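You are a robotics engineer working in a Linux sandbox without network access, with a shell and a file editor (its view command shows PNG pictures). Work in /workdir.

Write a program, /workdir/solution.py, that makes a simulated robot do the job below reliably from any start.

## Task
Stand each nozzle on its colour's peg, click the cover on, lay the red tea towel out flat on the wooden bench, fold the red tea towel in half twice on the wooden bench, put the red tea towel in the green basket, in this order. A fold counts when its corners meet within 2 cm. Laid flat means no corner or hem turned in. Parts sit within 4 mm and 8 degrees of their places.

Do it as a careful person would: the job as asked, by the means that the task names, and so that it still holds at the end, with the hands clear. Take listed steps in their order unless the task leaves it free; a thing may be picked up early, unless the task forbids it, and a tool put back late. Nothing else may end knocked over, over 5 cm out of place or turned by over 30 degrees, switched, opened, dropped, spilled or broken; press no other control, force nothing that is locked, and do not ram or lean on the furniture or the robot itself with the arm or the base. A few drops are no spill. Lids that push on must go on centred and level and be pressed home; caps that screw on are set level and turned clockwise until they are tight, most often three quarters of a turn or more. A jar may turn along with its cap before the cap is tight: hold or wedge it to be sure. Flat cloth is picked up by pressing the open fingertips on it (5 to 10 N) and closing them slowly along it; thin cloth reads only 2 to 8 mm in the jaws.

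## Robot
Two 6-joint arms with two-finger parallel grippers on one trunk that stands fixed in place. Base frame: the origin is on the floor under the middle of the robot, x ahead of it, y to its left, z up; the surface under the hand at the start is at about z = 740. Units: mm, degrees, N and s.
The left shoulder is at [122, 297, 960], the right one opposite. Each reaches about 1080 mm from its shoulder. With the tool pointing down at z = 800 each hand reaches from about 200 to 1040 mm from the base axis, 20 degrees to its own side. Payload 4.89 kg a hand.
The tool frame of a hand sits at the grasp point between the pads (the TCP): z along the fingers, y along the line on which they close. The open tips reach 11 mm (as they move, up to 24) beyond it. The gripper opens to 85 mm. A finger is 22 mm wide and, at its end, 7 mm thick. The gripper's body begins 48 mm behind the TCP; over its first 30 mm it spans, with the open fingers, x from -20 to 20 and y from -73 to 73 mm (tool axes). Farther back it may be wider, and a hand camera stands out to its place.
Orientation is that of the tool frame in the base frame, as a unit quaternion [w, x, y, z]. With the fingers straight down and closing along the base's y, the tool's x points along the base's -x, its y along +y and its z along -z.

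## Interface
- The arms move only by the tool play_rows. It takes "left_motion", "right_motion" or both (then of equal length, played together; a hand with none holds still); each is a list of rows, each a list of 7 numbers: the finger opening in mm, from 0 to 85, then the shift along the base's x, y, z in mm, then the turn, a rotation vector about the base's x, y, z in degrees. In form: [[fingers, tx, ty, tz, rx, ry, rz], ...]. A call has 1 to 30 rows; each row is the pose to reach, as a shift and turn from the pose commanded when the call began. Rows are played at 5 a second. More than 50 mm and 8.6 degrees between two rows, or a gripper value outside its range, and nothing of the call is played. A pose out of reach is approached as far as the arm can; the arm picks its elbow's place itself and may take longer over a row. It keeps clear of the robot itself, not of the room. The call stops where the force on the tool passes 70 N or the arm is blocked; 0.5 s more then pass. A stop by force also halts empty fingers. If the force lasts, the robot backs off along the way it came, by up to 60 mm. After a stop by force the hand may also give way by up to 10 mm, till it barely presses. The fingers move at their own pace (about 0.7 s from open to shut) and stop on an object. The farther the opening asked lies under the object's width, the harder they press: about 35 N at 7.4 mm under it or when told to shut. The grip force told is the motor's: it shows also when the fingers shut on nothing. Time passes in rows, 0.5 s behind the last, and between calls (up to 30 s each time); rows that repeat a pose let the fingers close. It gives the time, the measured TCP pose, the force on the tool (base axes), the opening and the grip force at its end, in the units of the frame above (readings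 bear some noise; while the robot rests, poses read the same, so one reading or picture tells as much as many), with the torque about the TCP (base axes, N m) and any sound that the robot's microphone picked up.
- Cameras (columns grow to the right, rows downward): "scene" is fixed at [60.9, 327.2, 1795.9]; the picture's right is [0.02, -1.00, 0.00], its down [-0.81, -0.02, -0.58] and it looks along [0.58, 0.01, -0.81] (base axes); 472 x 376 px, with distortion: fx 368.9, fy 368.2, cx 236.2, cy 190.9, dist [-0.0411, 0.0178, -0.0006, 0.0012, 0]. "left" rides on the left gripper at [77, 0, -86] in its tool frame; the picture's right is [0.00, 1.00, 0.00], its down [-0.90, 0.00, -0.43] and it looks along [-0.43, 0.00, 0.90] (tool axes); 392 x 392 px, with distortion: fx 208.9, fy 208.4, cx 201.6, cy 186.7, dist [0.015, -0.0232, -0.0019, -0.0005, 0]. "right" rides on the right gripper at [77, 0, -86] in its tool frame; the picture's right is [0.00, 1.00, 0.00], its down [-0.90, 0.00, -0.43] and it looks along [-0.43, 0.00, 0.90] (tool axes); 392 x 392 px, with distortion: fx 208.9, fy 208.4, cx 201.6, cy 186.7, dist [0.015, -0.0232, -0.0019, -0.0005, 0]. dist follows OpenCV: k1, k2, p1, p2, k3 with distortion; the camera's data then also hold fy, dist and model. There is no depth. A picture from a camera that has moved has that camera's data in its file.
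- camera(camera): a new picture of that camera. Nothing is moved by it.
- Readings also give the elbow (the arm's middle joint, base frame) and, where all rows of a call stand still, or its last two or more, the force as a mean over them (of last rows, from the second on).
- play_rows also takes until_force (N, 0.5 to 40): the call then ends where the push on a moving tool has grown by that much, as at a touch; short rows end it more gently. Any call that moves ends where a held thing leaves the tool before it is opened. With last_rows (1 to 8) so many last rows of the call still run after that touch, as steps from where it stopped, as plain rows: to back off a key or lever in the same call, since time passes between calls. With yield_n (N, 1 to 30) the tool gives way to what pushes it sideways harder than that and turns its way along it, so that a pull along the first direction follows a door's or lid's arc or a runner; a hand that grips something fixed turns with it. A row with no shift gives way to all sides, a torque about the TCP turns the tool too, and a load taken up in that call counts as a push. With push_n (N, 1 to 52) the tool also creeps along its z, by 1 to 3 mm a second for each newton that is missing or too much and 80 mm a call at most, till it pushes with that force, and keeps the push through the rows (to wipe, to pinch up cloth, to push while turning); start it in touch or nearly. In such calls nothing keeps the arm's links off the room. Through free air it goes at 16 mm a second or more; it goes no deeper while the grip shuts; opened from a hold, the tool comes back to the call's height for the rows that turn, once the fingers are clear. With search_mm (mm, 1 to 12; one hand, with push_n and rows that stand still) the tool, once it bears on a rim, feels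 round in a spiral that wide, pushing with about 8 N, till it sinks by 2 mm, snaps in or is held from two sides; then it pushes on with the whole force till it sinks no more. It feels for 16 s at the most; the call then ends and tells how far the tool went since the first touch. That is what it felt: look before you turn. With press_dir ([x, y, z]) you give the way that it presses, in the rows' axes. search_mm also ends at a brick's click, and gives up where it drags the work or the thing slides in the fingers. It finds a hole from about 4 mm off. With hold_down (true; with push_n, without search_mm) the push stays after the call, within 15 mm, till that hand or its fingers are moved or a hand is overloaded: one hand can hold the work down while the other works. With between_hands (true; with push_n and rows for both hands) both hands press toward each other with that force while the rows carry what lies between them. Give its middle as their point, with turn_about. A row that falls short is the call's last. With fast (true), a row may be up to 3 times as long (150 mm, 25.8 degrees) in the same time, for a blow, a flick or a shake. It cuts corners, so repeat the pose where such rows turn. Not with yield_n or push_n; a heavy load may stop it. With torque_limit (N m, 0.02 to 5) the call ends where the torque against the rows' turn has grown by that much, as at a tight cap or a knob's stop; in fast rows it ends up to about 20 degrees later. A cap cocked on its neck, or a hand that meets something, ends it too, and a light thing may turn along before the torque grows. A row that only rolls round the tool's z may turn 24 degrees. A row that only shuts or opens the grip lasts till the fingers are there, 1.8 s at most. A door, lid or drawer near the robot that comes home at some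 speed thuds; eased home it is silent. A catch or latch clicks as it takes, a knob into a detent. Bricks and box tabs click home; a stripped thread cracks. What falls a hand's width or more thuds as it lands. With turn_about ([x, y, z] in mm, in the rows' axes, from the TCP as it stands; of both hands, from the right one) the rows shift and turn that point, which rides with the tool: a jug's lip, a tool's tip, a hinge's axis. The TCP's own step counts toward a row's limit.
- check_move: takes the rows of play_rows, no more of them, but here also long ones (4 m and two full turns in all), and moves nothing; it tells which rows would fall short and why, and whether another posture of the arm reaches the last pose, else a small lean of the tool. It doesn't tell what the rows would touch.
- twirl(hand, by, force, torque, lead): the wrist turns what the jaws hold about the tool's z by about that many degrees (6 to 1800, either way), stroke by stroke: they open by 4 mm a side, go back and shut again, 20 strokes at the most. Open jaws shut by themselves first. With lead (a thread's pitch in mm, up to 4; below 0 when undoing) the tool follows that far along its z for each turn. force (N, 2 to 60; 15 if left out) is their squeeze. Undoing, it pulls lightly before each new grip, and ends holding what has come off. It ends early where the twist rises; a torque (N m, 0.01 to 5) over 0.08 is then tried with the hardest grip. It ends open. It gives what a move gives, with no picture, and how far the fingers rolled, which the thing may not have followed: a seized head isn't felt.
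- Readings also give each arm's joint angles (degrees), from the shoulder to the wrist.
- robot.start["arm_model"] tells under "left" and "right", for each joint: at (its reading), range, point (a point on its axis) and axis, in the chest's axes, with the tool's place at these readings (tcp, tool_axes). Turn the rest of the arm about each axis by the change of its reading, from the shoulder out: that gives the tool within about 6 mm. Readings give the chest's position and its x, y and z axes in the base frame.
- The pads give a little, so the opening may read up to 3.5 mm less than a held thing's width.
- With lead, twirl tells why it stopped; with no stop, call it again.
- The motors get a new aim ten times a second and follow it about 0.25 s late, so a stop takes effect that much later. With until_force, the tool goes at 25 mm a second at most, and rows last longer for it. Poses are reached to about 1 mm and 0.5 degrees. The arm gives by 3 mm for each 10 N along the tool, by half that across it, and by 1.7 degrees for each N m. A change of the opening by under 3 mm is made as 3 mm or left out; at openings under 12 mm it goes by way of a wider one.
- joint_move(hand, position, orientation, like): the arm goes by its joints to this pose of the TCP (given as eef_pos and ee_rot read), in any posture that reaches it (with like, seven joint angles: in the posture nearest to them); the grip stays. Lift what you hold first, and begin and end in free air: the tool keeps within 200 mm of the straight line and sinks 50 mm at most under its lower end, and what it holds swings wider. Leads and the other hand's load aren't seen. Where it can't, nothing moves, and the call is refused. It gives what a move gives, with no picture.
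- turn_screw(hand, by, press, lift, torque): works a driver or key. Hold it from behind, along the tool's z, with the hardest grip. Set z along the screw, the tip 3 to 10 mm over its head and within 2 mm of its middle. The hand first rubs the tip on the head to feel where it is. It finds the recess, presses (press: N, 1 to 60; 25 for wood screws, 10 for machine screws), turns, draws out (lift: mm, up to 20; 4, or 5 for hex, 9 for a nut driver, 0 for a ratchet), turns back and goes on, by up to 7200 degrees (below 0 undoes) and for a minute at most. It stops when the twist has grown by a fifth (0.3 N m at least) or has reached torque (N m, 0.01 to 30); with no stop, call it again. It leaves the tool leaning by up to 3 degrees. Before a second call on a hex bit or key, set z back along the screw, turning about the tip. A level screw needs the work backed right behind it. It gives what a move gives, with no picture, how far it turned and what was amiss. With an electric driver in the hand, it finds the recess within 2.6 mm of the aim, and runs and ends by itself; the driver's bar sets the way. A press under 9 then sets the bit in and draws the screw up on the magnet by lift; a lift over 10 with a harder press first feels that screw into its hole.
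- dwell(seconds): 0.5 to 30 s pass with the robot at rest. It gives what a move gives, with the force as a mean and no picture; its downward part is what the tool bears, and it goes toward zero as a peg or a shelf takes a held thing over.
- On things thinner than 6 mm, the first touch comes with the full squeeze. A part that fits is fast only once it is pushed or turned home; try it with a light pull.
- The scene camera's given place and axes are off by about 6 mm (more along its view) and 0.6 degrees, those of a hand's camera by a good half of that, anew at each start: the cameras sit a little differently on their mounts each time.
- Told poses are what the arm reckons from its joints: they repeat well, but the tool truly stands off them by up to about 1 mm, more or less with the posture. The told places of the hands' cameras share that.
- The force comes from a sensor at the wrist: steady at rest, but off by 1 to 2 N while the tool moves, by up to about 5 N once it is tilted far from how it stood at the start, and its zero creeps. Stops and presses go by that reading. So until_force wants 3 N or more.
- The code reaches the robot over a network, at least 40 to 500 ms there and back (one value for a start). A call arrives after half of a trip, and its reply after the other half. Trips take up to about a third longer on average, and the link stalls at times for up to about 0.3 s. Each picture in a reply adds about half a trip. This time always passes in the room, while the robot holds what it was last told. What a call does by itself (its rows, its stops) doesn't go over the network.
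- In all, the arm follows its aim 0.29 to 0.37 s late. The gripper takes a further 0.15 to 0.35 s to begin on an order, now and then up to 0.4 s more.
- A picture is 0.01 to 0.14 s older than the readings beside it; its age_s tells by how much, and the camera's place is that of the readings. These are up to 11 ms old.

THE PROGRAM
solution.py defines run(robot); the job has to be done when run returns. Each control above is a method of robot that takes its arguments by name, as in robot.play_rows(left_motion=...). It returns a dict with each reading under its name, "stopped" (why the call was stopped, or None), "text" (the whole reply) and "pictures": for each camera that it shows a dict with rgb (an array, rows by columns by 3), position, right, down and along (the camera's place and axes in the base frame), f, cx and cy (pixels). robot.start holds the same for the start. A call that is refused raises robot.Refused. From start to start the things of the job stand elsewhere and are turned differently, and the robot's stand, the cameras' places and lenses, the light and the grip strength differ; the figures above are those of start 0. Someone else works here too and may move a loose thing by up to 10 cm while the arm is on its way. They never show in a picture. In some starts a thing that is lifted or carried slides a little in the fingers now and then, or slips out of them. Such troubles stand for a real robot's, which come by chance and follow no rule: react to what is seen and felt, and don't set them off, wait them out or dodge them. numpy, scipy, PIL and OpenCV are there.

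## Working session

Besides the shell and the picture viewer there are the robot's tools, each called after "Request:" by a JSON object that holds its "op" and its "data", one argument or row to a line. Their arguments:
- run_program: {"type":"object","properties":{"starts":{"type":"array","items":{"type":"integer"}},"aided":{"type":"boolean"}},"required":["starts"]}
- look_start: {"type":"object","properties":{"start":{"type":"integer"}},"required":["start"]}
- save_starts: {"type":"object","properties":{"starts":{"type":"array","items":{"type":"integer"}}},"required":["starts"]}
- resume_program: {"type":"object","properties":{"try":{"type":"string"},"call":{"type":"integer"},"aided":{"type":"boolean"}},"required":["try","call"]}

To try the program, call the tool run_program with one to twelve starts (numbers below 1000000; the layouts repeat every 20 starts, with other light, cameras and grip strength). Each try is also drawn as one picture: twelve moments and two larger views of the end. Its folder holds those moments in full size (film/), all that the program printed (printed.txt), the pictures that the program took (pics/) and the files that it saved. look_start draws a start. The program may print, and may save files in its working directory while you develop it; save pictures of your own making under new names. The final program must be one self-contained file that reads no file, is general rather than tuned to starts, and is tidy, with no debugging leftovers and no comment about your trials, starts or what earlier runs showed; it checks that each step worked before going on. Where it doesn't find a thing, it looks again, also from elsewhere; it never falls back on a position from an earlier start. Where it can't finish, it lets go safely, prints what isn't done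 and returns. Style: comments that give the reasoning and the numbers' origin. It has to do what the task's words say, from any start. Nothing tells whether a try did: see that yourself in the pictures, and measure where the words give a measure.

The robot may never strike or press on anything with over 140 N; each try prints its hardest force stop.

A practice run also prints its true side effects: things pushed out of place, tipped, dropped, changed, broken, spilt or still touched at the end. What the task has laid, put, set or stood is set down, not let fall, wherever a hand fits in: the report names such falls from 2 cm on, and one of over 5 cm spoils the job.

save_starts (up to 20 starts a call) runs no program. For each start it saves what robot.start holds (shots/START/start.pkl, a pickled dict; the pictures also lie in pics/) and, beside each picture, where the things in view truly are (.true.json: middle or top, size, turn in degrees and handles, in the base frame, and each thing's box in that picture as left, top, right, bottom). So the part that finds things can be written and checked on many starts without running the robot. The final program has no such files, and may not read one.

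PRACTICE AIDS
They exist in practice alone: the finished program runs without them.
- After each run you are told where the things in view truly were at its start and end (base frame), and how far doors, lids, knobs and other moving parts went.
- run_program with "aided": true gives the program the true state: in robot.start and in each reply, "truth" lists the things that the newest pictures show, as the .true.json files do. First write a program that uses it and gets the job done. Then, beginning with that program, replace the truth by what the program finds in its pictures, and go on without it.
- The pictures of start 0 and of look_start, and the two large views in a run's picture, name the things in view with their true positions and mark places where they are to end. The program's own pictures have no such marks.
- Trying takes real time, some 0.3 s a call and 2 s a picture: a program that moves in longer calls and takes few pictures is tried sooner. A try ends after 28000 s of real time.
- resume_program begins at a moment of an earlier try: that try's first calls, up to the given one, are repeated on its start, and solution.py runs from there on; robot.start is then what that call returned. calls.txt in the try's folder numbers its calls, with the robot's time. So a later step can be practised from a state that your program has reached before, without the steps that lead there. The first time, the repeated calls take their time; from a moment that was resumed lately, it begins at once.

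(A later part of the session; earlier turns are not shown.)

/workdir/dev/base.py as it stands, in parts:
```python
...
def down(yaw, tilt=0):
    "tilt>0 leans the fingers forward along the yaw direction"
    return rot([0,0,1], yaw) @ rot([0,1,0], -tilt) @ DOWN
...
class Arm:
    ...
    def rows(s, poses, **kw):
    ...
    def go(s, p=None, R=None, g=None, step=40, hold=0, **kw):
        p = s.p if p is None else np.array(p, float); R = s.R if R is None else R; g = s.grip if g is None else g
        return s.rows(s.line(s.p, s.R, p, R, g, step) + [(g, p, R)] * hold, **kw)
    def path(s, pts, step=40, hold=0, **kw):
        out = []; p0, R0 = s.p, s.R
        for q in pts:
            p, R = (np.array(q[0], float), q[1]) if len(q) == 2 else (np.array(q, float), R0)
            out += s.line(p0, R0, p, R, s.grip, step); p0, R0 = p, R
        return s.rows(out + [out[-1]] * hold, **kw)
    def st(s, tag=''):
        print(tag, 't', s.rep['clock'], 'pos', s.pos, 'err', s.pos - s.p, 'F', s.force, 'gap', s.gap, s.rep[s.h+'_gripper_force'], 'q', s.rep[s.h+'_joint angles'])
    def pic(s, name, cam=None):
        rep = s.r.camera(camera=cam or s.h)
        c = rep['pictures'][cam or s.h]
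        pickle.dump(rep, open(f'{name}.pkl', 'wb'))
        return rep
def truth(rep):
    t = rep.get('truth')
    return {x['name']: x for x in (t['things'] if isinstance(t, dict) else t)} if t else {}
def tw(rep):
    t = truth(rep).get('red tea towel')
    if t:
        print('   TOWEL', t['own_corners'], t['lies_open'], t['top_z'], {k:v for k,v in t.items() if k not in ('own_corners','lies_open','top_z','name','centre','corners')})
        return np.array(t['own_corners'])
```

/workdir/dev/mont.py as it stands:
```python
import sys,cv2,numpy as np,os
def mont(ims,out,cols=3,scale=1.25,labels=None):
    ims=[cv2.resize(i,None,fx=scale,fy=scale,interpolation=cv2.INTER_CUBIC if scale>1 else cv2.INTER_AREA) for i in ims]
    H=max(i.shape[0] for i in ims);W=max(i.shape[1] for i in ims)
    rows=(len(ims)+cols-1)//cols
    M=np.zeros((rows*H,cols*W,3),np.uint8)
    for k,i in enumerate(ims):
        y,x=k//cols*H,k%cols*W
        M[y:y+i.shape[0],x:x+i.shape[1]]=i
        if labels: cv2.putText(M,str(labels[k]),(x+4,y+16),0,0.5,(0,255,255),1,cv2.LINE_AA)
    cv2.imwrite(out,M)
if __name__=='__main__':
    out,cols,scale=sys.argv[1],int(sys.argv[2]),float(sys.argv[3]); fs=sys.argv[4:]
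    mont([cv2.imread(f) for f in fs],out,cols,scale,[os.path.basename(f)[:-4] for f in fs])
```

Request:
{"op": "run_program", "data": {
  "starts": [15],
  "aided": true
}}

```text
start 15: the program ran to its end; ended at 26 s after 17 calls; force stops 0; side effects: none; picture: runs/004_start15/film.png
truly, at the start (base frame, mm): red piping nozzle middle [477.0, 197.0, 766.0], turned -135.0 degrees; orange piping nozzle middle [368.0, 222.0, 766.0], turned -135.0 degrees; yellow piping nozzle middle [544.0, 130.0, 766.0], turned -135.0 degrees; green piping nozzle middle [410.0, 264.0, 766.0], turned -135.0 degrees; blue piping nozzle middle [502.0, 88.0, 766.0], turned -135.0 degrees; purple piping nozzle middle [435.0, 155.0, 766.0], turned -135.0 degrees; case cover middle [504.0, 334.0, 784.0], turned -135.0 degrees; red tea towel middle [741.0, 460.0, 759.0], its own corners [[838.0, 461.0, 741.0], [822.0, 387.0, 741.0], [622.0, 502.0, 741.0], [749.0, 606.0, 741.0]], 26% lying open; wooden bench top [890.0, 327.0, 740.0], turned -135.0 degrees; towel basket top [959.0, 657.0, 744.0], turned -140.0 degrees; nozzle case middle [614.0, 224.0, 765.0], turned -135.0 degrees; nozzle tray middle [511.0, 231.0, 746.0], turned -135.0 degrees; nozzle leaflet middle [835.0, -117.0, 873.0], turned -133.0 degrees
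truly, at the end (base frame, mm): red piping nozzle middle [477.0, 197.0, 766.0], turned -135.0 degrees; orange piping nozzle middle [368.0, 222.0, 766.0], turned -135.0 degrees; yellow piping nozzle middle [544.0, 130.0, 766.0], turned -135.0 degrees; green piping nozzle middle [410.0, 264.0, 766.0], turned -135.0 degrees; blue piping nozzle middle [502.0, 88.0, 766.0], turned -135.0 degrees; purple piping nozzle middle [435.0, 155.0, 766.0], turned -135.0 degrees; case cover middle [504.0, 334.0, 784.0], turned -135.0 degrees; red tea towel middle [804.0, 398.0, 752.0], its own corners [[718.0, 422.0, 741.0], [816.0, 351.0, 741.0], [814.0, 439.0, 771.0], [897.0, 311.0, 744.0]], 26% lying open; wooden bench top [890.0, 327.0, 740.0], turned -135.0 degrees; towel basket top [959.0, 657.0, 744.0], turned -140.0 degrees; nozzle case middle [614.0, 224.0, 765.0], turned -135.0 degrees; nozzle leaflet middle [835.0, -117.0, 873.0], turned -133.0 degrees; green basket middle [959.0, 657.0, 760.0], turned -140.0 degrees; nozzle tray middle [511.0, 231.0, 746.0], turned -135.0 degrees
]
right_moment: [-0.01, 0.02, 0.0]
right_finger_gap: 85.0
right_gripper_force: 0.0
right_joint angles: [25.4, 18.5, 0.0, 84.2, 102.7, 89.9, 25.6]
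right_elbow: [179.0, -356.1, 1363.0]
left joints allow a turn about the tool's z of: [150.0, -200.0]
chest position: [0.0, -0.0, 959.9]
chest axes: [[1.0, 0.0, 0.0], [0.0, 1.0, 0.0], [0.0, 0.0, 1.0]]
stopped in row 4 (left hand): the force on the tool changed by as much as was asked; the commanded pose now lies on the row's line, as far along as the tool got
closed t 9.6 pos [747.5 583.8 766.4] err [0. 0. 0.] F [0.3 1.2 6.4] gap 3.1 32.0 q [-24.3, 44.3, 0.0, 86.5, 130.8, 90.0, -24.4]
clock: 9.6
left_eef_pos: [747.5, 583.8, 766.4]
left_ee_rot: [0.001, 0.001, 1.0, 0.0]
left_force: [0.3, 1.2, 6.4]
left_mean force: [-0.26, -0.21, 6.99]
left_moment: [-0.04, -0.01, 0.04]
left_finger_gap: 3.1
left_gripper_force: 32.0
left_joint angles: [-24.3, 44.3, 0.0, 86.5, 130.8, 90.0, -24.4]
left_elbow: [333.0, 536.1, 1264.0]
right_eef_pos: [559.4, -33.7, 1035.0]
right_ee_rot: [0.0, 0.001, 1.0, 0.001]
right_force: [-0.1, 0.1, -0.1]
right_mean force: [-0.01, 0.21, -0.1]
right_moment: [-0.01, 0.0, 0.0]
right_finger_gap: 85.0
right_gripper_force: 0.0
right_joint angles: [25.5, 18.5, 0.0, 84.2, 102.7, 89.9, 25.6]
right_elbow: [179.0, -356.1, 1363.0]
left joints allow a turn about the tool's z of: [150.0, -200.0]
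chest position: [-0.1, -0.1, 959.9]
chest axes: [[1.0, 0.0, 0.0001], [0.0, 1.0, 0.0001], [-0.0001, -0.0001, 1.0]]
lift t 11.2 pos [746.8 583.5 823.7] err [-0.7 -0.3 -2.7] F [0.  0.1 0. ] gap 3.1 32.0 q [-24.3, 39.5, 0.0, 85.0, 124.4, 89.9, -24.4]
 t 13.3 pos [740.5 460.4 946.5] err [-0.5  0.4 -3.5] F [-0.1  0.5 -0.5] gap 3.1 31.8 q [-14.8, 28.6, 0.0, 82.9, 111.5, 89.9, -14.8]
   TOWEL [[838.0, 460.0, 741.0], [822.0, 388.0, 741.0], [707.0, 524.0, 759.0], [737.0, 467.0, 915.0]] 0.18 941.0 {}
 t 15.8 pos [ 740.6  459.7 1197.4] err [-0.4 -0.3 -2.6] F [-0.3  0.1 -0.7] gap 3.1 31.7 q [-14.7, 26.4, 0.0, 49.0, 75.3, 89.9, -14.8]
   TOWEL [[683.0, 457.0, 775.0], [740.0, 397.0, 741.0], [779.0, 491.0, 1021.0], [737.0, 467.0, 1165.0]] 0.1 1191.0 {}
41.81103444099426
 t 20.6 pos [909.9 289.8 767.9] err [-1.1 -0.2 -2.1] F [-0.4  1.2  2.3] gap 3.1 32.3 q [-0.3, 64.0, 0.0, 46.3, 110.3, 90.0, -0.4]
   TOWEL [[718.0, 422.0, 741.0], [816.0, 351.0, 741.0], [817.0, 437.0, 772.0], [906.0, 299.0, 742.0]] 0.26 776.0 {}
   TOWEL [[718.0, 422.0, 741.0], [816.0, 351.0, 741.0], [814.0, 439.0, 771.0], [897.0, 311.0, 744.0]] 0.26 774.0 {}
71.49989485740662
```

```bash
cd /workdir; head -12 runs/004*/printed.txt; ls runs/004*/pics; python3 dev/mont.py tmp/a.png 4 1 $(ls runs/004*/pics/*.png | tail -n +4)
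```

```text
   TOWEL [[838.0, 461.0, 741.0], [822.0, 387.0, 741.0], [622.0, 502.0, 741.0], [749.0, 606.0, 741.0]] 0.26 800.0 {}
 t 2.4 pos [747.  583.2 799.6] err [ 0.  -0.8 -0.4] F [-0.1  0.1  0.1] gap 40.6 0.0 q [-24.3, 41.4, 0.0, 85.7, 127.0, 90.0, -24.3]
 t 3.4 pos [747.5 583.4 772.1] err [ 0.5 -0.6  2.1] F [ 0.5 -1.2  5.6] gap 41.0 1.2 q [-24.4, 43.7, 0.0, 86.5, 130.3, 89.8, -24.4]
STOP stopped in row 4 (left hand): the force on the tool changed by as much as was asked; the commanded pose now lies on the row's line, as far along as the tool got
touch t 5.0 pos [747.1 584.  764.8] err [0. 0. 0.] F [-0.5  0.5  2.3] gap 41.0 0.2 q [-24.4, 44.4, 0.0, 86.5, 130.9, 89.9, -24.4]
clock: 5.0
left_eef_pos: [747.1, 584.0, 764.8]
left_ee_rot: [0.0, 0.0, 1.0, -0.001]
left_force: [-0.5, 0.5, 2.3]
left_moment: [-0.08, -0.01, -0.01]
left_finger_gap: 41.0
left_gripper_force: 0.2
000_left.json
000_left.png
000_right.json
000_right.png
000_scene.json
000_scene.png
006_left.json
006_left.png
008_left.json
008_left.png
010_scene.json
010_scene.png
012_scene.json
012_scene.png
013_left.json
013_left.png
015_scene.json
015_scene.png
018_left.json
018_left.png
```

View /workdir/tmp/a.png

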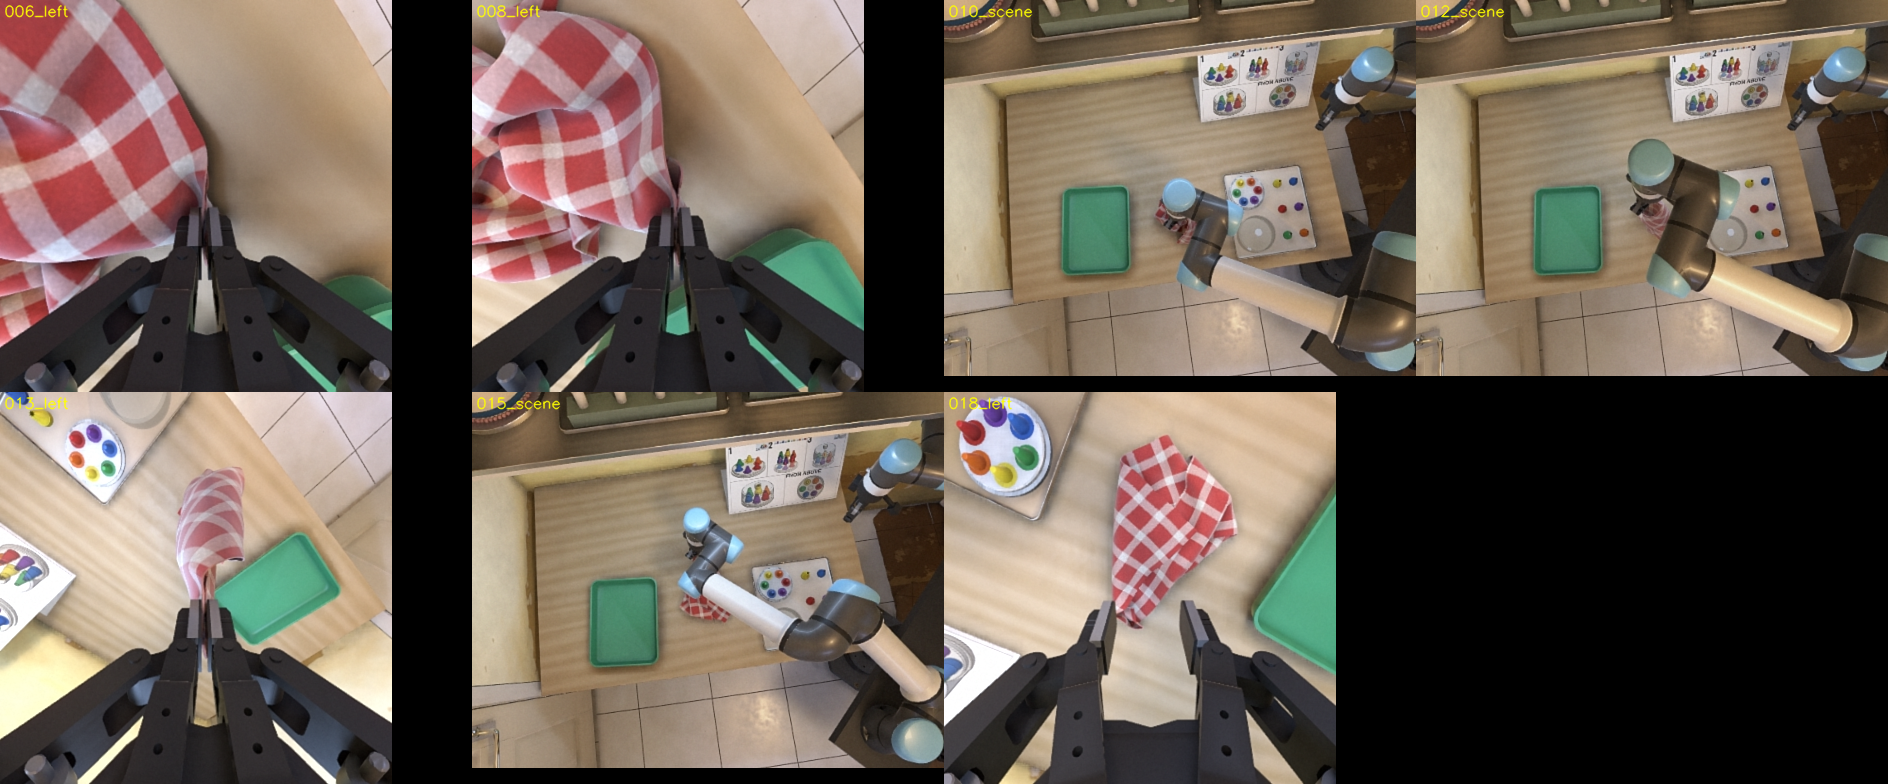

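View /workdir/runs/004_start15/film.png

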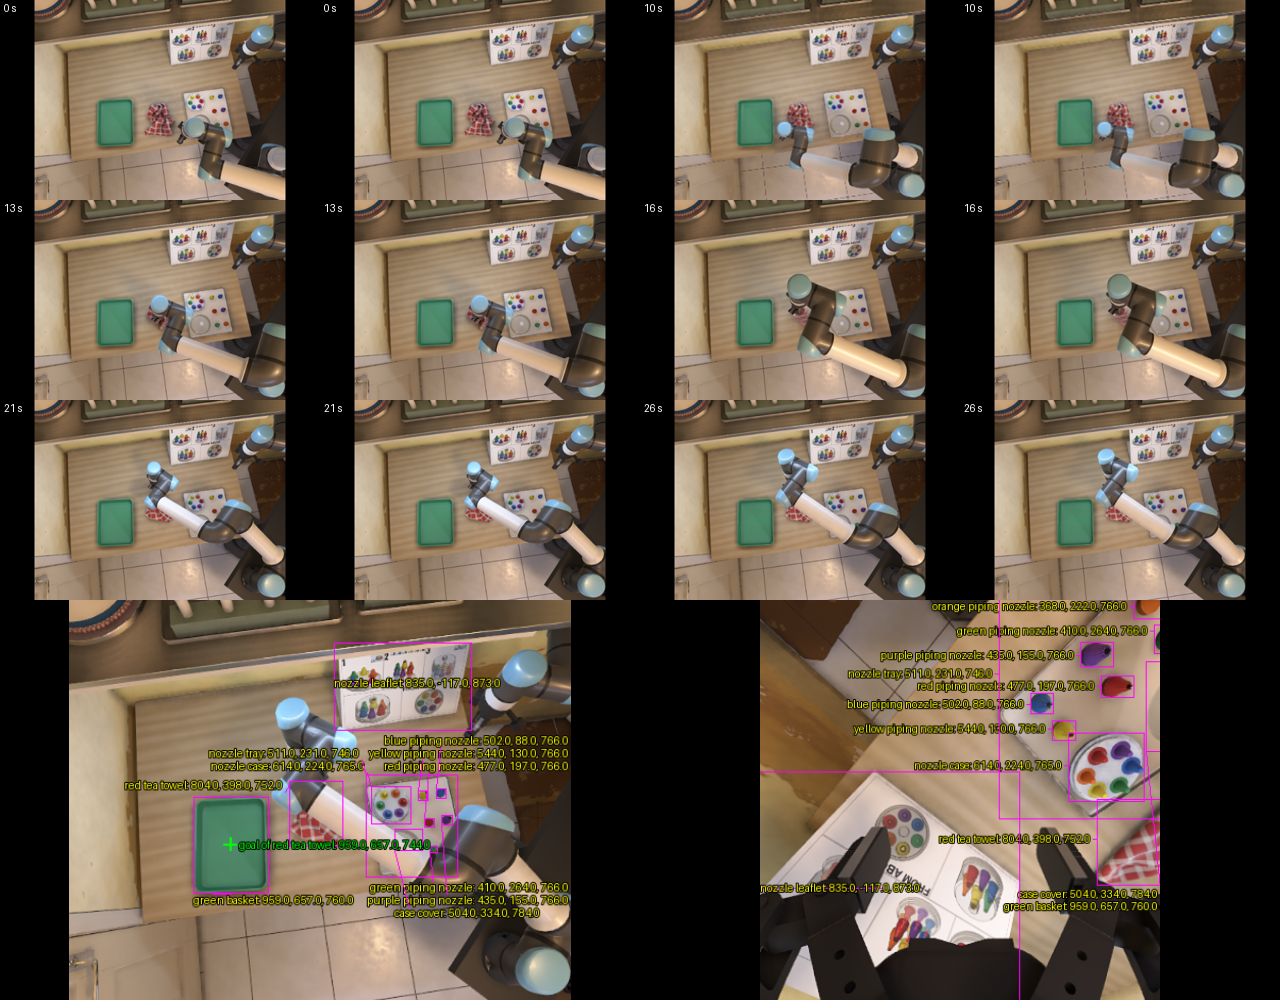

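```bash
cd /workdir; cat runs/004*/calls.txt; cat >> dev/base.py <<'EOF'
def quat(R):
    q = Ro.from_matrix(R).as_quat(); return [float(q[3]), *map(float, q[:3])]
def aim(z, xhint):
    z = np.array(z, float); z /= np.linalg.norm(z); x = np.array(xhint, float); x -= z * (x @ z); x /= np.linalg.norm(x)
    return np.column_stack([x, np.cross(z, x), z])
EOF
cat > dev/e3.py <<'EOF'
def run(robot):
    a = Arm(robot); a.grip=0; b = Arm(robot,'right'); t0=time.time()
    b.go([560,30,1080], aim([0.4,1,0.3],[0,0,1])); b.st('right')
    tw(b.pic('r1'))
    a.go([741,460,1320]); a.st(); tw(b.pic('r2'))
    a.go(R=down(60)); a.st(); tw(b.pic('r3'))
    a.go(R=down(120)); a.st(); tw(b.pic('r4'))
    a.go(R=down(0))
    p=a.p.copy()
    a.rows([(0,p+[0,0,z],a.R) for z in [-100,-100,30,30,-100,-100,30,30,0,0]], fast=True); a.st(); tw(b.pic('r5'))
    print(time.time()-t0)
EOF
cat dev/base.py dev/e3.py > solution.py
```

```text
1 2.4 s play_rows
2 3.4 s play_rows
3 5.0 s play_rows
4 9.6 s play_rows
5 9.8 s camera
6 11.2 s play_rows
7 11.4 s camera
8 13.3 s play_rows
9 13.5 s camera
10 15.8 s play_rows
11 16.0 s camera
12 16.3 s camera
13 20.6 s play_rows
14 20.8 s camera
15 23.2 s play_rows
16 25.2 s play_rows
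17 25.4 s camera
```

Request:
{"op": "resume_program", "data": {
  "try": "004_start15",
  "call": 10,
  "aided": true
}}

```text
start 15: the program ran to its end; ended at 35 s after 11 calls; force stops 0; side effects: tips towel is still touched; picture: runs/005_start15/film.png
truly, at the start (base frame, mm): red piping nozzle middle [477.0, 197.0, 766.0], turned -135.0 degrees; orange piping nozzle middle [368.0, 222.0, 766.0], turned -135.0 degrees; yellow piping nozzle middle [544.0, 130.0, 766.0], turned -135.0 degrees; green piping nozzle middle [410.0, 264.0, 766.0], turned -135.0 degrees; blue piping nozzle middle [502.0, 88.0, 766.0], turned -135.0 degrees; purple piping nozzle middle [435.0, 155.0, 766.0], turned -135.0 degrees; case cover middle [504.0, 334.0, 784.0], turned -135.0 degrees; red tea towel middle [741.0, 460.0, 759.0], its own corners [[838.0, 461.0, 741.0], [822.0, 387.0, 741.0], [622.0, 502.0, 741.0], [749.0, 606.0, 741.0]], 26% lying open; wooden bench top [890.0, 327.0, 740.0], turned -135.0 degrees; towel basket top [959.0, 657.0, 744.0], turned -140.0 degrees; nozzle case middle [614.0, 224.0, 765.0], turned -135.0 degrees; nozzle tray middle [511.0, 231.0, 746.0], turned -135.0 degrees; nozzle leaflet middle [835.0, -117.0, 873.0], turned -133.0 degrees
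truly, at the end (base frame, mm): red piping nozzle middle [477.0, 197.0, 766.0], turned -135.0 degrees; orange piping nozzle middle [368.0, 222.0, 766.0], turned -135.0 degrees; yellow piping nozzle middle [544.0, 130.0, 766.0], turned -135.0 degrees; green piping nozzle middle [410.0, 264.0, 766.0], turned -135.0 degrees; blue piping nozzle middle [502.0, 88.0, 766.0], turned -135.0 degrees; purple piping nozzle middle [435.0, 155.0, 766.0], turned -135.0 degrees; case cover middle [504.0, 334.0, 784.0], turned -135.0 degrees; red tea towel middle [734.0, 458.0, 1065.0], its own corners [[690.0, 463.0, 883.0], [742.0, 414.0, 825.0], [770.0, 495.0, 1125.0], [736.0, 465.0, 1277.0]], 10% lying open; wooden bench top [890.0, 327.0, 740.0], turned -135.0 degrees; towel basket top [959.0, 657.0, 744.0], turned -140.0 degrees; nozzle case middle [614.0, 224.0, 765.0], turned -135.0 degrees; nozzle leaflet middle [835.0, -117.0, 873.0], turned -133.0 degrees; nozzle tray middle [511.0, 231.0, 746.0], turned -135.0 degrees
right t 20.1 pos [ 559.8   22.3 1074.3] err [-0.2 -7.7 -5.7] F [ 3.9  3.6 -2.1] gap 85.0 0.1 q [8.5, 40.4, 0.0, 104.5, 244.3, 18.3, 175.6]
   TOWEL [[672.0, 458.0, 774.0], [740.0, 397.0, 741.0], [774.0, 486.0, 1018.0], [737.0, 467.0, 1165.0]] 0.1 1191.0 {}
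 t 22.2 pos [ 739.5  460.2 1307.2] err [ -1.5   0.2 -12.8] F [ 0.4  0.3 -0.6] gap 3.1 31.9 q [-14.8, 42.8, 0.0, 2.1, 45.2, 89.8, -14.9]
   TOWEL [[675.0, 459.0, 885.0], [722.0, 415.0, 824.0], [774.0, 489.0, 1129.0], [736.0, 467.0, 1276.0]] 0.1 1302.0 {}
 t 24.9 pos [ 739.4  459.9 1306.8] err [ -1.6  -0.1 -13.2] F [ 0.   0.3 -0.2] gap 2.7 31.8 q [-14.6, 42.4, 0.0, 3.1, 45.8, 90.4, 45.3]
   TOWEL [[715.0, 407.0, 883.0], [776.0, 429.0, 823.0], [716.0, 503.0, 1125.0], [732.0, 459.0, 1274.0]] 0.1 1301.0 {}
 t 27.7 pos [ 737.9  460.2 1306.1] err [ -3.1   0.2 -13.9] F [ 0.2  0.3 -0.3] gap 2.7 32.0 q [-14.6, 43.2, 0.0, 1.5, 44.7, 90.4, 105.4]
   TOWEL [[767.0, 416.0, 881.0], [779.0, 482.0, 822.0], [688.0, 456.0, 1122.0], [736.0, 453.0, 1273.0]] 0.11 1301.0 {}
 t 34.4 pos [ 738.   460.4 1310.2] err [-3.   0.4 -9.8] F [-0.1  0.1 -0.2] gap 3.1 31.6 q [-14.8, 42.7, 0.0, 2.0, 45.2, 89.9, -14.6]
   TOWEL [[696.0, 457.0, 884.0], [737.0, 414.0, 826.0], [767.0, 492.0, 1124.0], [736.0, 465.0, 1277.0]] 0.1 1304.0 {}
35.83099365234375
```

```bash
cd /workdir; python3 dev/mont.py tmp/a.png 3 1.5 $(ls runs/005*/pics/*right.png | tail -n 5)
```

```text
(no output)
```

View /workdir/tmp/a.png

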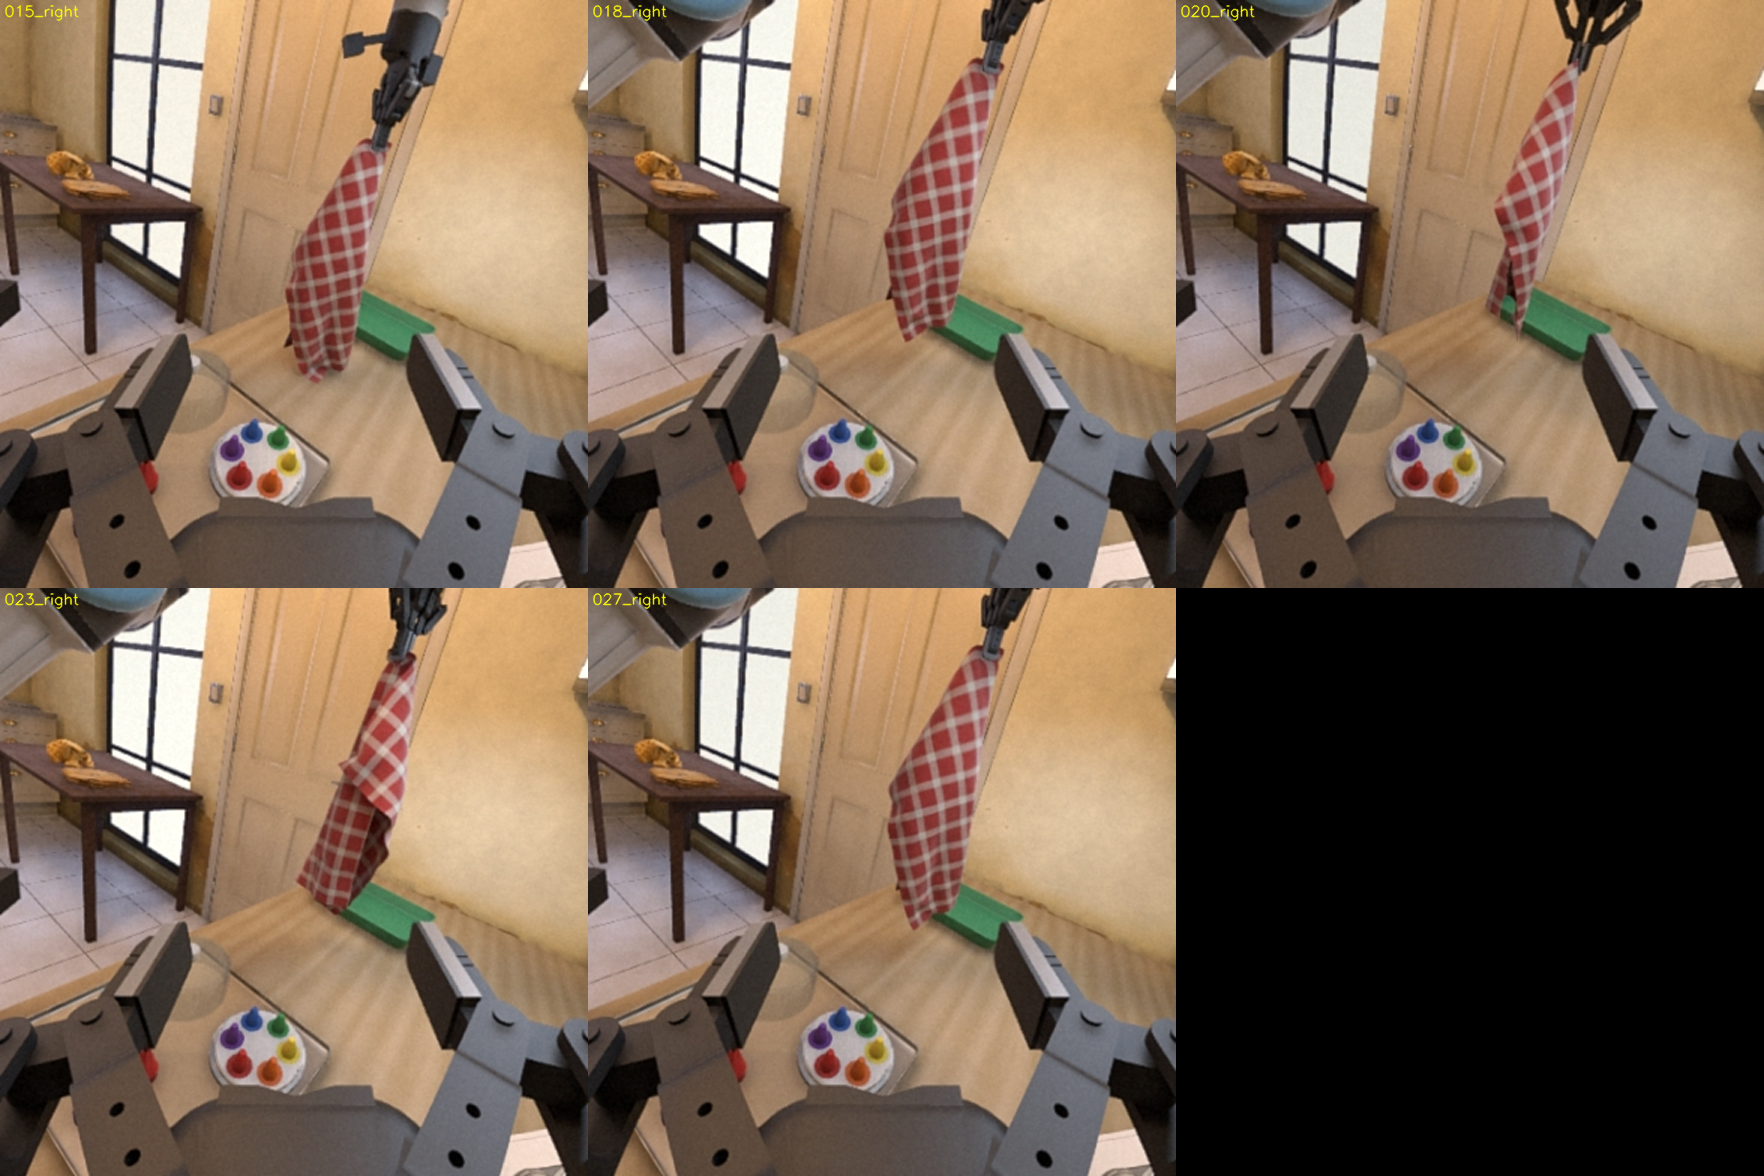

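```bash
cd /workdir; cat > dev/cam.py <<'EOF'
import numpy as np,cv2,pickle,json
def Kof(c): return np.array([[c['f'],0,c['cx']],[0,c['fy'],c['cy']],[0,0,1.]])
def Rof(c): return np.array([c['right'],c['down'],c['along']],float)
def proj(c,P):
    P=np.asarray(P,float).reshape(-1,3); X=(P-c['position'])@Rof(c).T
    return cv2.projectPoints(X,np.zeros(3),np.zeros(3),Kof(c),np.array(c['dist'],float))[0].reshape(-1,2)
def rays(c,uv):
    n=cv2.undistortPoints(np.asarray(uv,float).reshape(-1,1,2),Kof(c),np.array(c['dist'],float)).reshape(-1,2)
    return np.c_[n,np.ones(len(n))]@Rof(c)
def onz(c,uv,z):
    d=rays(c,uv); return c['position']+d*((z-c['position'][2])/d[:,2:3])
def load(f):
    r=pickle.load(open(f,'rb')); c=list(r['pictures'].values())[0]; return r,c
def tr(r,n='red tea towel'):
    for t in r.get('truth',[]):
        if t['name']==n: return t
EOF
python3 -c "
import sys; sys.path.insert(0,'dev')
from cam import *; from mont import mont
ims=[]
for n in ['r2','r3','r4']:
    r,c=load(f'runs/005_start15/{n}.pkl'); im=cv2.resize(c['rgb'][:,:,::-1],None,fx=4,fy=4,interpolation=cv2.INTER_CUBIC)
    for i,u in enumerate(proj(c,tr(r)['own_corners'])):
        u=((u+.5)*4).astype(int); cv2.circle(im,tuple(u),4,(255,0,0),-1); cv2.putText(im,str(i),tuple(u+6),0,0.7,(255,0,0),2)
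    ims.append(im[100:950,720:1200])
mont(ims,'tmp/a.png',3,1)
"
```

```text
(no output)
```

View /workdir/tmp/a.png

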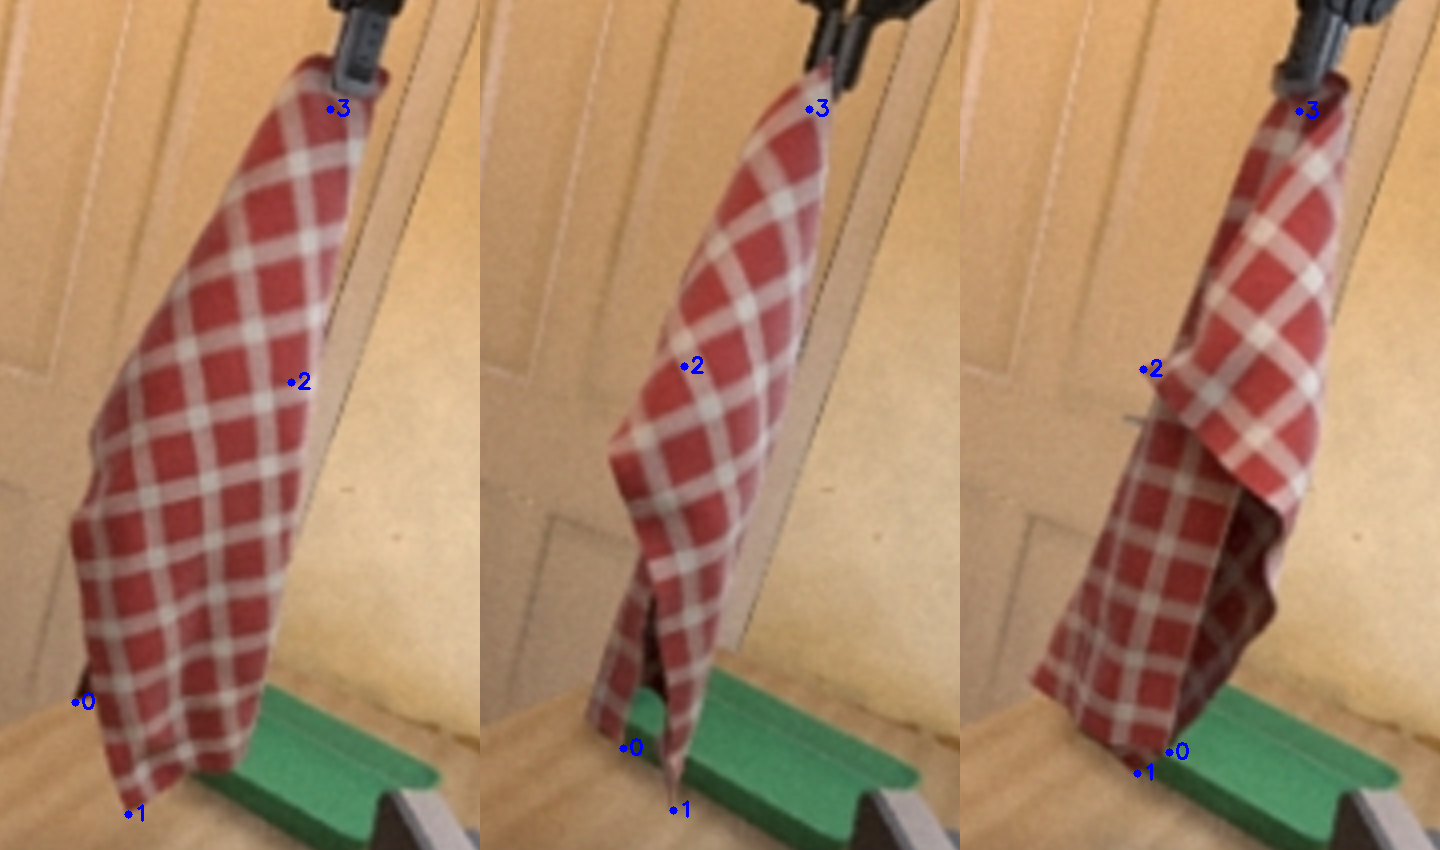

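```bash
cd /workdir; which gcc g++ cc clang; pip list 2>/dev/null | head -40; cat >> dev/base.py <<'EOF'
BASE = np.array([60., 420.])
S2 = np.sqrt(.5)
class Bench:
    def __init__(s, rep):
        s.c = np.array(truth(rep)['wooden bench']['top'][:2])
    def xy(s, a, b): return s.c + np.array([a + b, a - b]) * S2
    def ab(s, p):
        d = np.asarray(p)[..., :2] - s.c
        return np.stack([d[..., 0] + d[..., 1], d[..., 0] - d[..., 1]], -1) * S2
def radial(p):
    d = np.asarray(p)[:2] - BASE; r = np.linalg.norm(d)
    return r, np.degrees(np.arctan2(d[1], d[0]) + np.arcsin(133 / r))
def need_tilt(p):
    r, _ = radial(p)
    return float(np.interp(r, [870, 920, 970, 1010, 1040], [0, 12, 24, 35, 50]))
def wrap(a, m=360): return (a + m / 2) % m - m / 2
def ori(p, yaw):
    t = need_tilt(p); _, az = radial(p)
    return down(az, t) if t > 0 else down(yaw)
TIP = 24.
def tcp(xy, h, R):
    "TCP such that the lowest edge of the shut tips is h over the bench at xy"
    return np.array([xy[0], xy[1], 740 + h + 11 * abs(R[2, 0])]) - TIP * R[:, 2]
def pinch(a, xy, R, g=30, f=7, h0=45):
    a.path([(np.r_[a.p[:2], max(a.p[2], 830)], a.R), (tcp(xy, 80, R), R)])
    a.go(tcp(xy, h0, R), g=g)
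    a.go(tcp(xy, 12, R), step=15)
    a.go(a.p - [0, 0, 25], step=5, until_force=5)
    a.rows([(gg, a.p, a.R) for gg in [g, g, *np.arange(g - 5, 0, -5), 0, 0]], push_n=f, press_dir=[0, 0, -1])
    a.st('pinch')
def look(a, xy, name, h=230):
    r, az = radial(xy)
    u = (np.asarray(xy) - BASE) / r
    c = BASE + u * min(r + 20, 850)
    a.path([(np.r_[a.p[:2], max(a.p[2], 830)], a.R), (np.r_[c, 740 + h], down(az, -10))])
    return tw(a.pic(name))
EOF
cat > dev/e4.py <<'EOF'
def run(robot):
    a = Arm(robot); B = Bench(robot.start); c = tw(robot.start); t0=time.time()
    tgt = [(95,75),(-150,75),(-150,-365),(95,-365)]
    for k,i in enumerate([3,2,1,0,2,3,1,0]):
        t = B.xy(*tgt[i]); cen = c[:,:2].mean(0)
        u = cen - c[i,:2]; u/=np.linalg.norm(u)
        p = c[i,:2] + 15*u
        yaw = wrap(np.degrees(np.arctan2(u[1],u[0])),180)
        R = ori(p,yaw)
        pinch(a,p,R)
        q = t + 15*u
        R2 = ori(q,yaw)
        a.path([(tcp(p,25,R),R),(tcp(q,20,R2),R2),(tcp(q,4,R2),R2)],step=25)
        a.go(g=30,hold=2); a.go(a.p+[0,0,60],g=85)
        c = look(a,B.xy(-20,-150),f'top{k}')
        print(k,i,B.ab(c).round().tolist(),np.linalg.norm(c-np.roll(c,1,0),axis=1),a.rep['clock'],time.time()-t0)
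EOF
cat dev/base.py dev/e4.py > solution.py
```

```text
which: no gcc in (/usr/local/sbin:/usr/local/bin:/usr/sbin:/usr/bin:/sbin:/bin)
which: no g++ in (/usr/local/sbin:/usr/local/bin:/usr/sbin:/usr/bin:/sbin:/bin)
which: no cc in (/usr/local/sbin:/usr/local/bin:/usr/sbin:/usr/bin:/sbin:/bin)
which: no clang in (/usr/local/sbin:/usr/local/bin:/usr/sbin:/usr/bin:/sbin:/bin)
```

Request:
{"op": "run_program", "data": {
  "starts": [15,9,3],
  "aided": true
}}

```text
start 15: the program ran to its end; ended at 181 s after 80 calls; force stops 0; side effects: none; picture: runs/006_start15/film.png
truly, at the start (base frame, mm): red piping nozzle middle [477.0, 197.0, 766.0], turned -135.0 degrees; orange piping nozzle middle [368.0, 222.0, 766.0], turned -135.0 degrees; yellow piping nozzle middle [544.0, 130.0, 766.0], turned -135.0 degrees; green piping nozzle middle [410.0, 264.0, 766.0], turned -135.0 degrees; blue piping nozzle middle [502.0, 88.0, 766.0], turned -135.0 degrees; purple piping nozzle middle [435.0, 155.0, 766.0], turned -135.0 degrees; case cover middle [504.0, 334.0, 784.0], turned -135.0 degrees; red tea towel middle [741.0, 460.0, 759.0], its own corners [[838.0, 461.0, 741.0], [822.0, 387.0, 741.0], [622.0, 502.0, 741.0], [749.0, 606.0, 741.0]], 26% lying open; wooden bench top [890.0, 327.0, 740.0], turned -135.0 degrees; towel basket top [959.0, 657.0, 744.0], turned -140.0 degrees; nozzle case middle [614.0, 224.0, 765.0], turned -135.0 degrees; nozzle tray middle [511.0, 231.0, 746.0], turned -135.0 degrees; nozzle leaflet middle [835.0, -117.0, 873.0], turned -133.0 degrees
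truly, at the end (base frame, mm): red piping nozzle middle [477.0, 197.0, 766.0], turned -135.0 degrees; orange piping nozzle middle [368.0, 222.0, 766.0], turned -135.0 degrees; yellow piping nozzle middle [544.0, 130.0, 766.0], turned -135.0 degrees; green piping nozzle middle [410.0, 264.0, 766.0], turned -135.0 degrees; blue piping nozzle middle [502.0, 88.0, 766.0], turned -135.0 degrees; purple piping nozzle middle [435.0, 155.0, 766.0], turned -135.0 degrees; case cover middle [504.0, 334.0, 784.0], turned -135.0 degrees; red tea towel middle [769.0, 440.0, 743.0], its own corners [[1010.0, 351.0, 751.0], [782.0, 198.0, 741.0], [527.0, 539.0, 747.0], [750.0, 638.0, 741.0]], 89% lying open; wooden bench top [890.0, 327.0, 740.0], turned -135.0 degrees; towel basket top [959.0, 657.0, 744.0], turned -140.0 degrees; nozzle case middle [614.0, 224.0, 765.0], turned -135.0 degrees; nozzle leaflet middle [835.0, -117.0, 873.0], turned -133.0 degrees; green basket middle [959.0, 657.0, 760.0], turned -140.0 degrees; nozzle tray middle [511.0, 231.0, 746.0], turned -135.0 degrees
inch t 82.8 pos [837.2 252.3 766.6] err [0. 0. 0.] F [-2.1  0.4  7.6] gap 2.3 31.9 q [2.4, 54.6, 0.0, 65.6, 119.8, 89.7, -42.7]
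   TOWEL [[1077.0, 259.0, 741.0], [933.0, 205.0, 741.0], [613.0, 405.0, 761.0], [808.0, 513.0, 741.0]] 0.72 773.0 {}
3 0 [[84.0, 180.0], [-56.0, 117.0], [-141.0, -251.0], [74.0, -190.0]] [370.  153.8 377.9 223.8] 92.6 175.76448822021484
STOP stopped in row 4 (left hand): the force on the tool changed by as much as was asked; the commanded pose now lies on the row's line, as far along as the tool got
pinch t 107.8 pos [627.5 401.8 765.8] err [0. 0. 0.] F [0.7 1.5 7.2] gap 5.5 3.9 q [-11.8, 31.1, 0.0, 112.9, 144.4, 90.0, -25.1]
   TOWEL [[1001.0, 266.0, 741.0], [837.0, 198.0, 741.0], [527.0, 476.0, 753.0], [749.0, 553.0, 741.0]] 0.75 774.0 {}
4 2 [[35.0, 122.0], [-129.0, 54.0], [-151.0, -362.0], [60.0, -260.0]] [381.9 177.5 416.6 235.3] 117.7 219.0410726070404
STOP stopped in row 4 (left hand): the force on the tool changed by as much as was asked; the commanded pose now lies on the row's line, as far along as the tool got
pinch t 129.8 pos [751.3 538.4 765.9] err [0. 0. 0.] F [-1.4 -0.1  6.7] gap 1.2 29.0 q [-20.6, 43.8, 0.0, 87.7, 131.7, 90.4, -101.6]
   TOWEL [[994.0, 394.0, 741.0], [785.0, 210.0, 741.0], [502.0, 539.0, 739.0], [710.0, 655.0, 741.0]] 0.92 764.0 {}
5 3 [[121.0, 26.0], [-157.0, 8.0], [-124.0, -424.0], [105.0, -359.0]] [385.7 278.5 434.  238.2] 139.5 251.26654982566833
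STOP stopped in row 4 (left hand): the force on the tool changed by as much as was asked; the commanded pose now lies on the row's line, as far along as the tool got
pinch t 151.9 pos [782.9 224.7 766. ] err [0. 0. 0.] F [ 0.2 -0.7  6.5] gap 0.0 22.1 q [4.7, 48.9, 0.0, 77.4, 126.3, 89.8, -76.1]
   TOWEL [[997.0, 394.0, 741.0], [780.0, 202.0, 741.0], [499.0, 526.0, 743.0], [707.0, 656.0, 741.0]] 0.93 762.0 {}
6 1 [[123.0, 28.0], [-166.0, 11.0], [-136.0, -417.0], [103.0, -362.0]] [390.8 289.7 428.9 245.3] 161.2 277.5128276348114
STOP stopped in row 4 (left hand): the force on the tool changed by as much as was asked; the commanded pose now lies on the row's line, as far along as the tool got
pinch t 172.1 pos [977.1 396.2 767.6] err [0. 0. 0.] F [-1.2  0.2  6.4] gap 2.0 21.3 q [-7.0, 67.2, 0.0, 44.3, 124.2, 89.6, -0.5]
   TOWEL [[1010.0, 351.0, 751.0], [782.0, 198.0, 741.0], [527.0, 539.0, 747.0], [750.0, 638.0, 741.0]] 0.89 764.0 {}
7 0 [[102.0, 68.0], [-168.0, 15.0], [-107.0, -407.0], [121.0, -319.0]] [387.4 274.8 425.8 244.1] 181.1 311.7820088863373

start 9: the program crashed; ended at 0 s after 1 calls; force stops 0; side effects: none; picture: runs/006_start9/film.png
truly, at the start (base frame, mm): red piping nozzle middle [477.0, 197.0, 766.0], turned -135.0 degrees; orange piping nozzle middle [368.0, 222.0, 766.0], turned -135.0 degrees; yellow piping nozzle middle [544.0, 130.0, 766.0], turned -135.0 degrees; green piping nozzle middle [410.0, 264.0, 766.0], turned -135.0 degrees; blue piping nozzle middle [502.0, 88.0, 766.0], turned -135.0 degrees; purple piping nozzle middle [435.0, 155.0, 766.0], turned -135.0 degrees; case cover middle [504.0, 334.0, 784.0], turned -135.0 degrees; red tea towel middle [741.0, 460.0, 759.0], its own corners [[838.0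, 461.0, 741.0], [822.0, 387.0, 741.0], [622.0, 502.0, 741.0], [749.0, 606.0, 741.0]], 26% lying open; wooden bench top [890.0, 327.0, 740.0], turned -135.0 degrees; towel basket top [987.0, 697.0, 744.0], turned -111.0 degrees; nozzle leaflet middle [840.0, -81.0, 873.0], turned -138.0 degrees; nozzle case middle [614.0, 224.0, 765.0], turned -135.0 degrees; nozzle tray middle [511.0, 231.0, 746.0], turned -135.0 degrees
truly, at the end (base frame, mm): red piping nozzle middle [477.0, 197.0, 766.0], turned -135.0 degrees; orange piping nozzle middle [368.0, 222.0, 766.0], turned -135.0 degrees; yellow piping nozzle middle [544.0, 130.0, 766.0], turned -135.0 degrees; green piping nozzle middle [410.0, 264.0, 766.0], turned -135.0 degrees; blue piping nozzle middle [502.0, 88.0, 766.0], turned -135.0 degrees; purple piping nozzle middle [435.0, 155.0, 766.0], turned -135.0 degrees; case cover middle [504.0, 334.0, 784.0], turned -135.0 degrees; red tea towel middle [741.0, 460.0, 759.0], its own corners [[838.0, 461.0, 741.0], [822.0, 387.0, 741.0], [622.0, 502.0, 741.0], [749.0, 606.0, 741.0]], 26% lying open; wooden bench top [890.0, 327.0, 740.0], turned -135.0 degrees; towel basket top [987.0, 697.0, 744.0], turned -111.0 degrees; nozzle leaflet middle [840.0, -81.0, 873.0], turned -138.0 degrees; nozzle case middle [614.0, 224.0, 765.0], turned -135.0 degrees; nozzle tray middle [511.0, 231.0, 746.0], turned -135.0 degrees
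   TOWEL [[838.0, 461.0, 741.0], [822.0, 387.0, 741.0], [622.0, 502.0, 741.0], [749.0, 606.0, 741.0]] 0.26 800.0 {}
Traceback (most recent call last):
  File "solution.py", line 109, in run
    pinch(a,p,R)
    ~~~~~^^^^^^^
  File "solution.py", line 88, in pinch
    a.path([(np.r_[a.p[:2], max(a.p[2], 830)], a.R), (tcp(xy, 80, R), R)])
    ~~~~~~^^^^^^^^^^^^^^^^^^^^^^^^^^^^^^^^^^^^^^^^^^^^^^^^^^^^^^^^^^^^^^^^
  File "solution.py", line 43, in path
    return s.rows(out + [out[-1]] * hold, **kw)
           ~~~~~~^^^^^^^^^^^^^^^^^^^^^^^^^^^^^^
  File "solution.py", line 25, in rows
    rep = s.r.play_rows(**{s.h+'_motion': rows}, **kw)
Refused: 85.3 is not a number from 0 to 85

start 3: the program crashed; ended at 0 s after 1 calls; force stops 0; side effects: none; picture: runs/006_start3/film.png
truly, at the start (base frame, mm): red piping nozzle middle [477.0, 197.0, 766.0], turned -135.0 degrees; orange piping nozzle middle [368.0, 222.0, 766.0], turned -135.0 degrees; yellow piping nozzle middle [544.0, 130.0, 766.0], turned -135.0 degrees; green piping nozzle middle [410.0, 264.0, 766.0], turned -135.0 degrees; blue piping nozzle middle [502.0, 88.0, 766.0], turned -135.0 degrees; purple piping nozzle middle [435.0, 155.0, 766.0], turned -135.0 degrees; case cover middle [504.0, 334.0, 784.0], turned -135.0 degrees; red tea towel middle [741.0, 460.0, 759.0], its own corners [[838.0, 461.0, 741.0], [822.0, 387.0, 741.0], [622.0, 502.0, 741.0], [749.0, 606.0, 741.0]], 26% lying open; wooden bench top [890.0, 327.0, 740.0], turned -135.0 degrees; towel basket top [1032.0, 706.0, 744.0], turned -139.0 degrees; nozzle leaflet middle [855.0, -64.0, 873.0], turned -138.0 degrees; nozzle case middle [614.0, 224.0, 765.0], turned -135.0 degrees; nozzle tray middle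 [511.0, 231.0, 746.0], turned -135.0 degrees
truly, at the end (base frame, mm): red piping nozzle middle [477.0, 197.0, 766.0], turned -135.0 degrees; orange piping nozzle middle [368.0, 222.0, 766.0], turned -135.0 degrees; yellow piping nozzle middle [544.0, 130.0, 766.0], turned -135.0 degrees; green piping nozzle middle [410.0, 264.0, 766.0], turned -135.0 degrees; blue piping nozzle middle [502.0, 88.0, 766.0], turned -135.0 degrees; purple piping nozzle middle [435.0, 155.0, 766.0], turned -135.0 degrees; case cover middle [504.0, 334.0, 784.0], turned -135.0 degrees; red tea towel middle [741.0, 460.0, 759.0], its own corners [[838.0, 461.0, 741.0], [822.0, 387.0, 741.0], [622.0, 502.0, 741.0], [749.0, 606.0, 741.0]], 26% lying open; wooden bench top [890.0, 327.0, 740.0], turned -135.0 degrees; towel basket top [1032.0, 706.0, 744.0], turned -139.0 degrees; nozzle leaflet middle [855.0, -64.0, 873.0], turned -138.0 degrees; nozzle case middle [614.0, 224.0, 765.0], turned -135.0 degrees; nozzle tray middle [511.0, 231.0, 746.0], turned -135.0 degrees
   TOWEL [[838.0, 461.0, 741.0], [822.0, 387.0, 741.0], [622.0, 502.0, 741.0], [749.0, 606.0, 741.0]] 0.26 800.0 {}
Traceback (most recent call last):
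  File "solution.py", line 109, in run
    pinch(a,p,R)
    ~~~~~^^^^^^^
  File "solution.py", line 88, in pinch
    a.path([(np.r_[a.p[:2], max(a.p[2], 830)], a.R), (tcp(xy, 80, R), R)])
    ~~~~~~^^^^^^^^^^^^^^^^^^^^^^^^^^^^^^^^^^^^^^^^^^^^^^^^^^^^^^^^^^^^^^^^
  File "solution.py", line 43, in path
    return s.rows(out + [out[-1]] * hold, **kw)
           ~~~~~~^^^^^^^^^^^^^^^^^^^^^^^^^^^^^^
  File "solution.py", line 25, in rows
    rep = s.r.play_rows(**{s.h+'_motion': rows}, **kw)
Refused: 85.3 is not a number from 0 to 85
```

```bash
cd /workdir; ls runs
```

```text
002_start0
003_start0
004_start15
005_start15
006_start15
006_start3
006_start9
```

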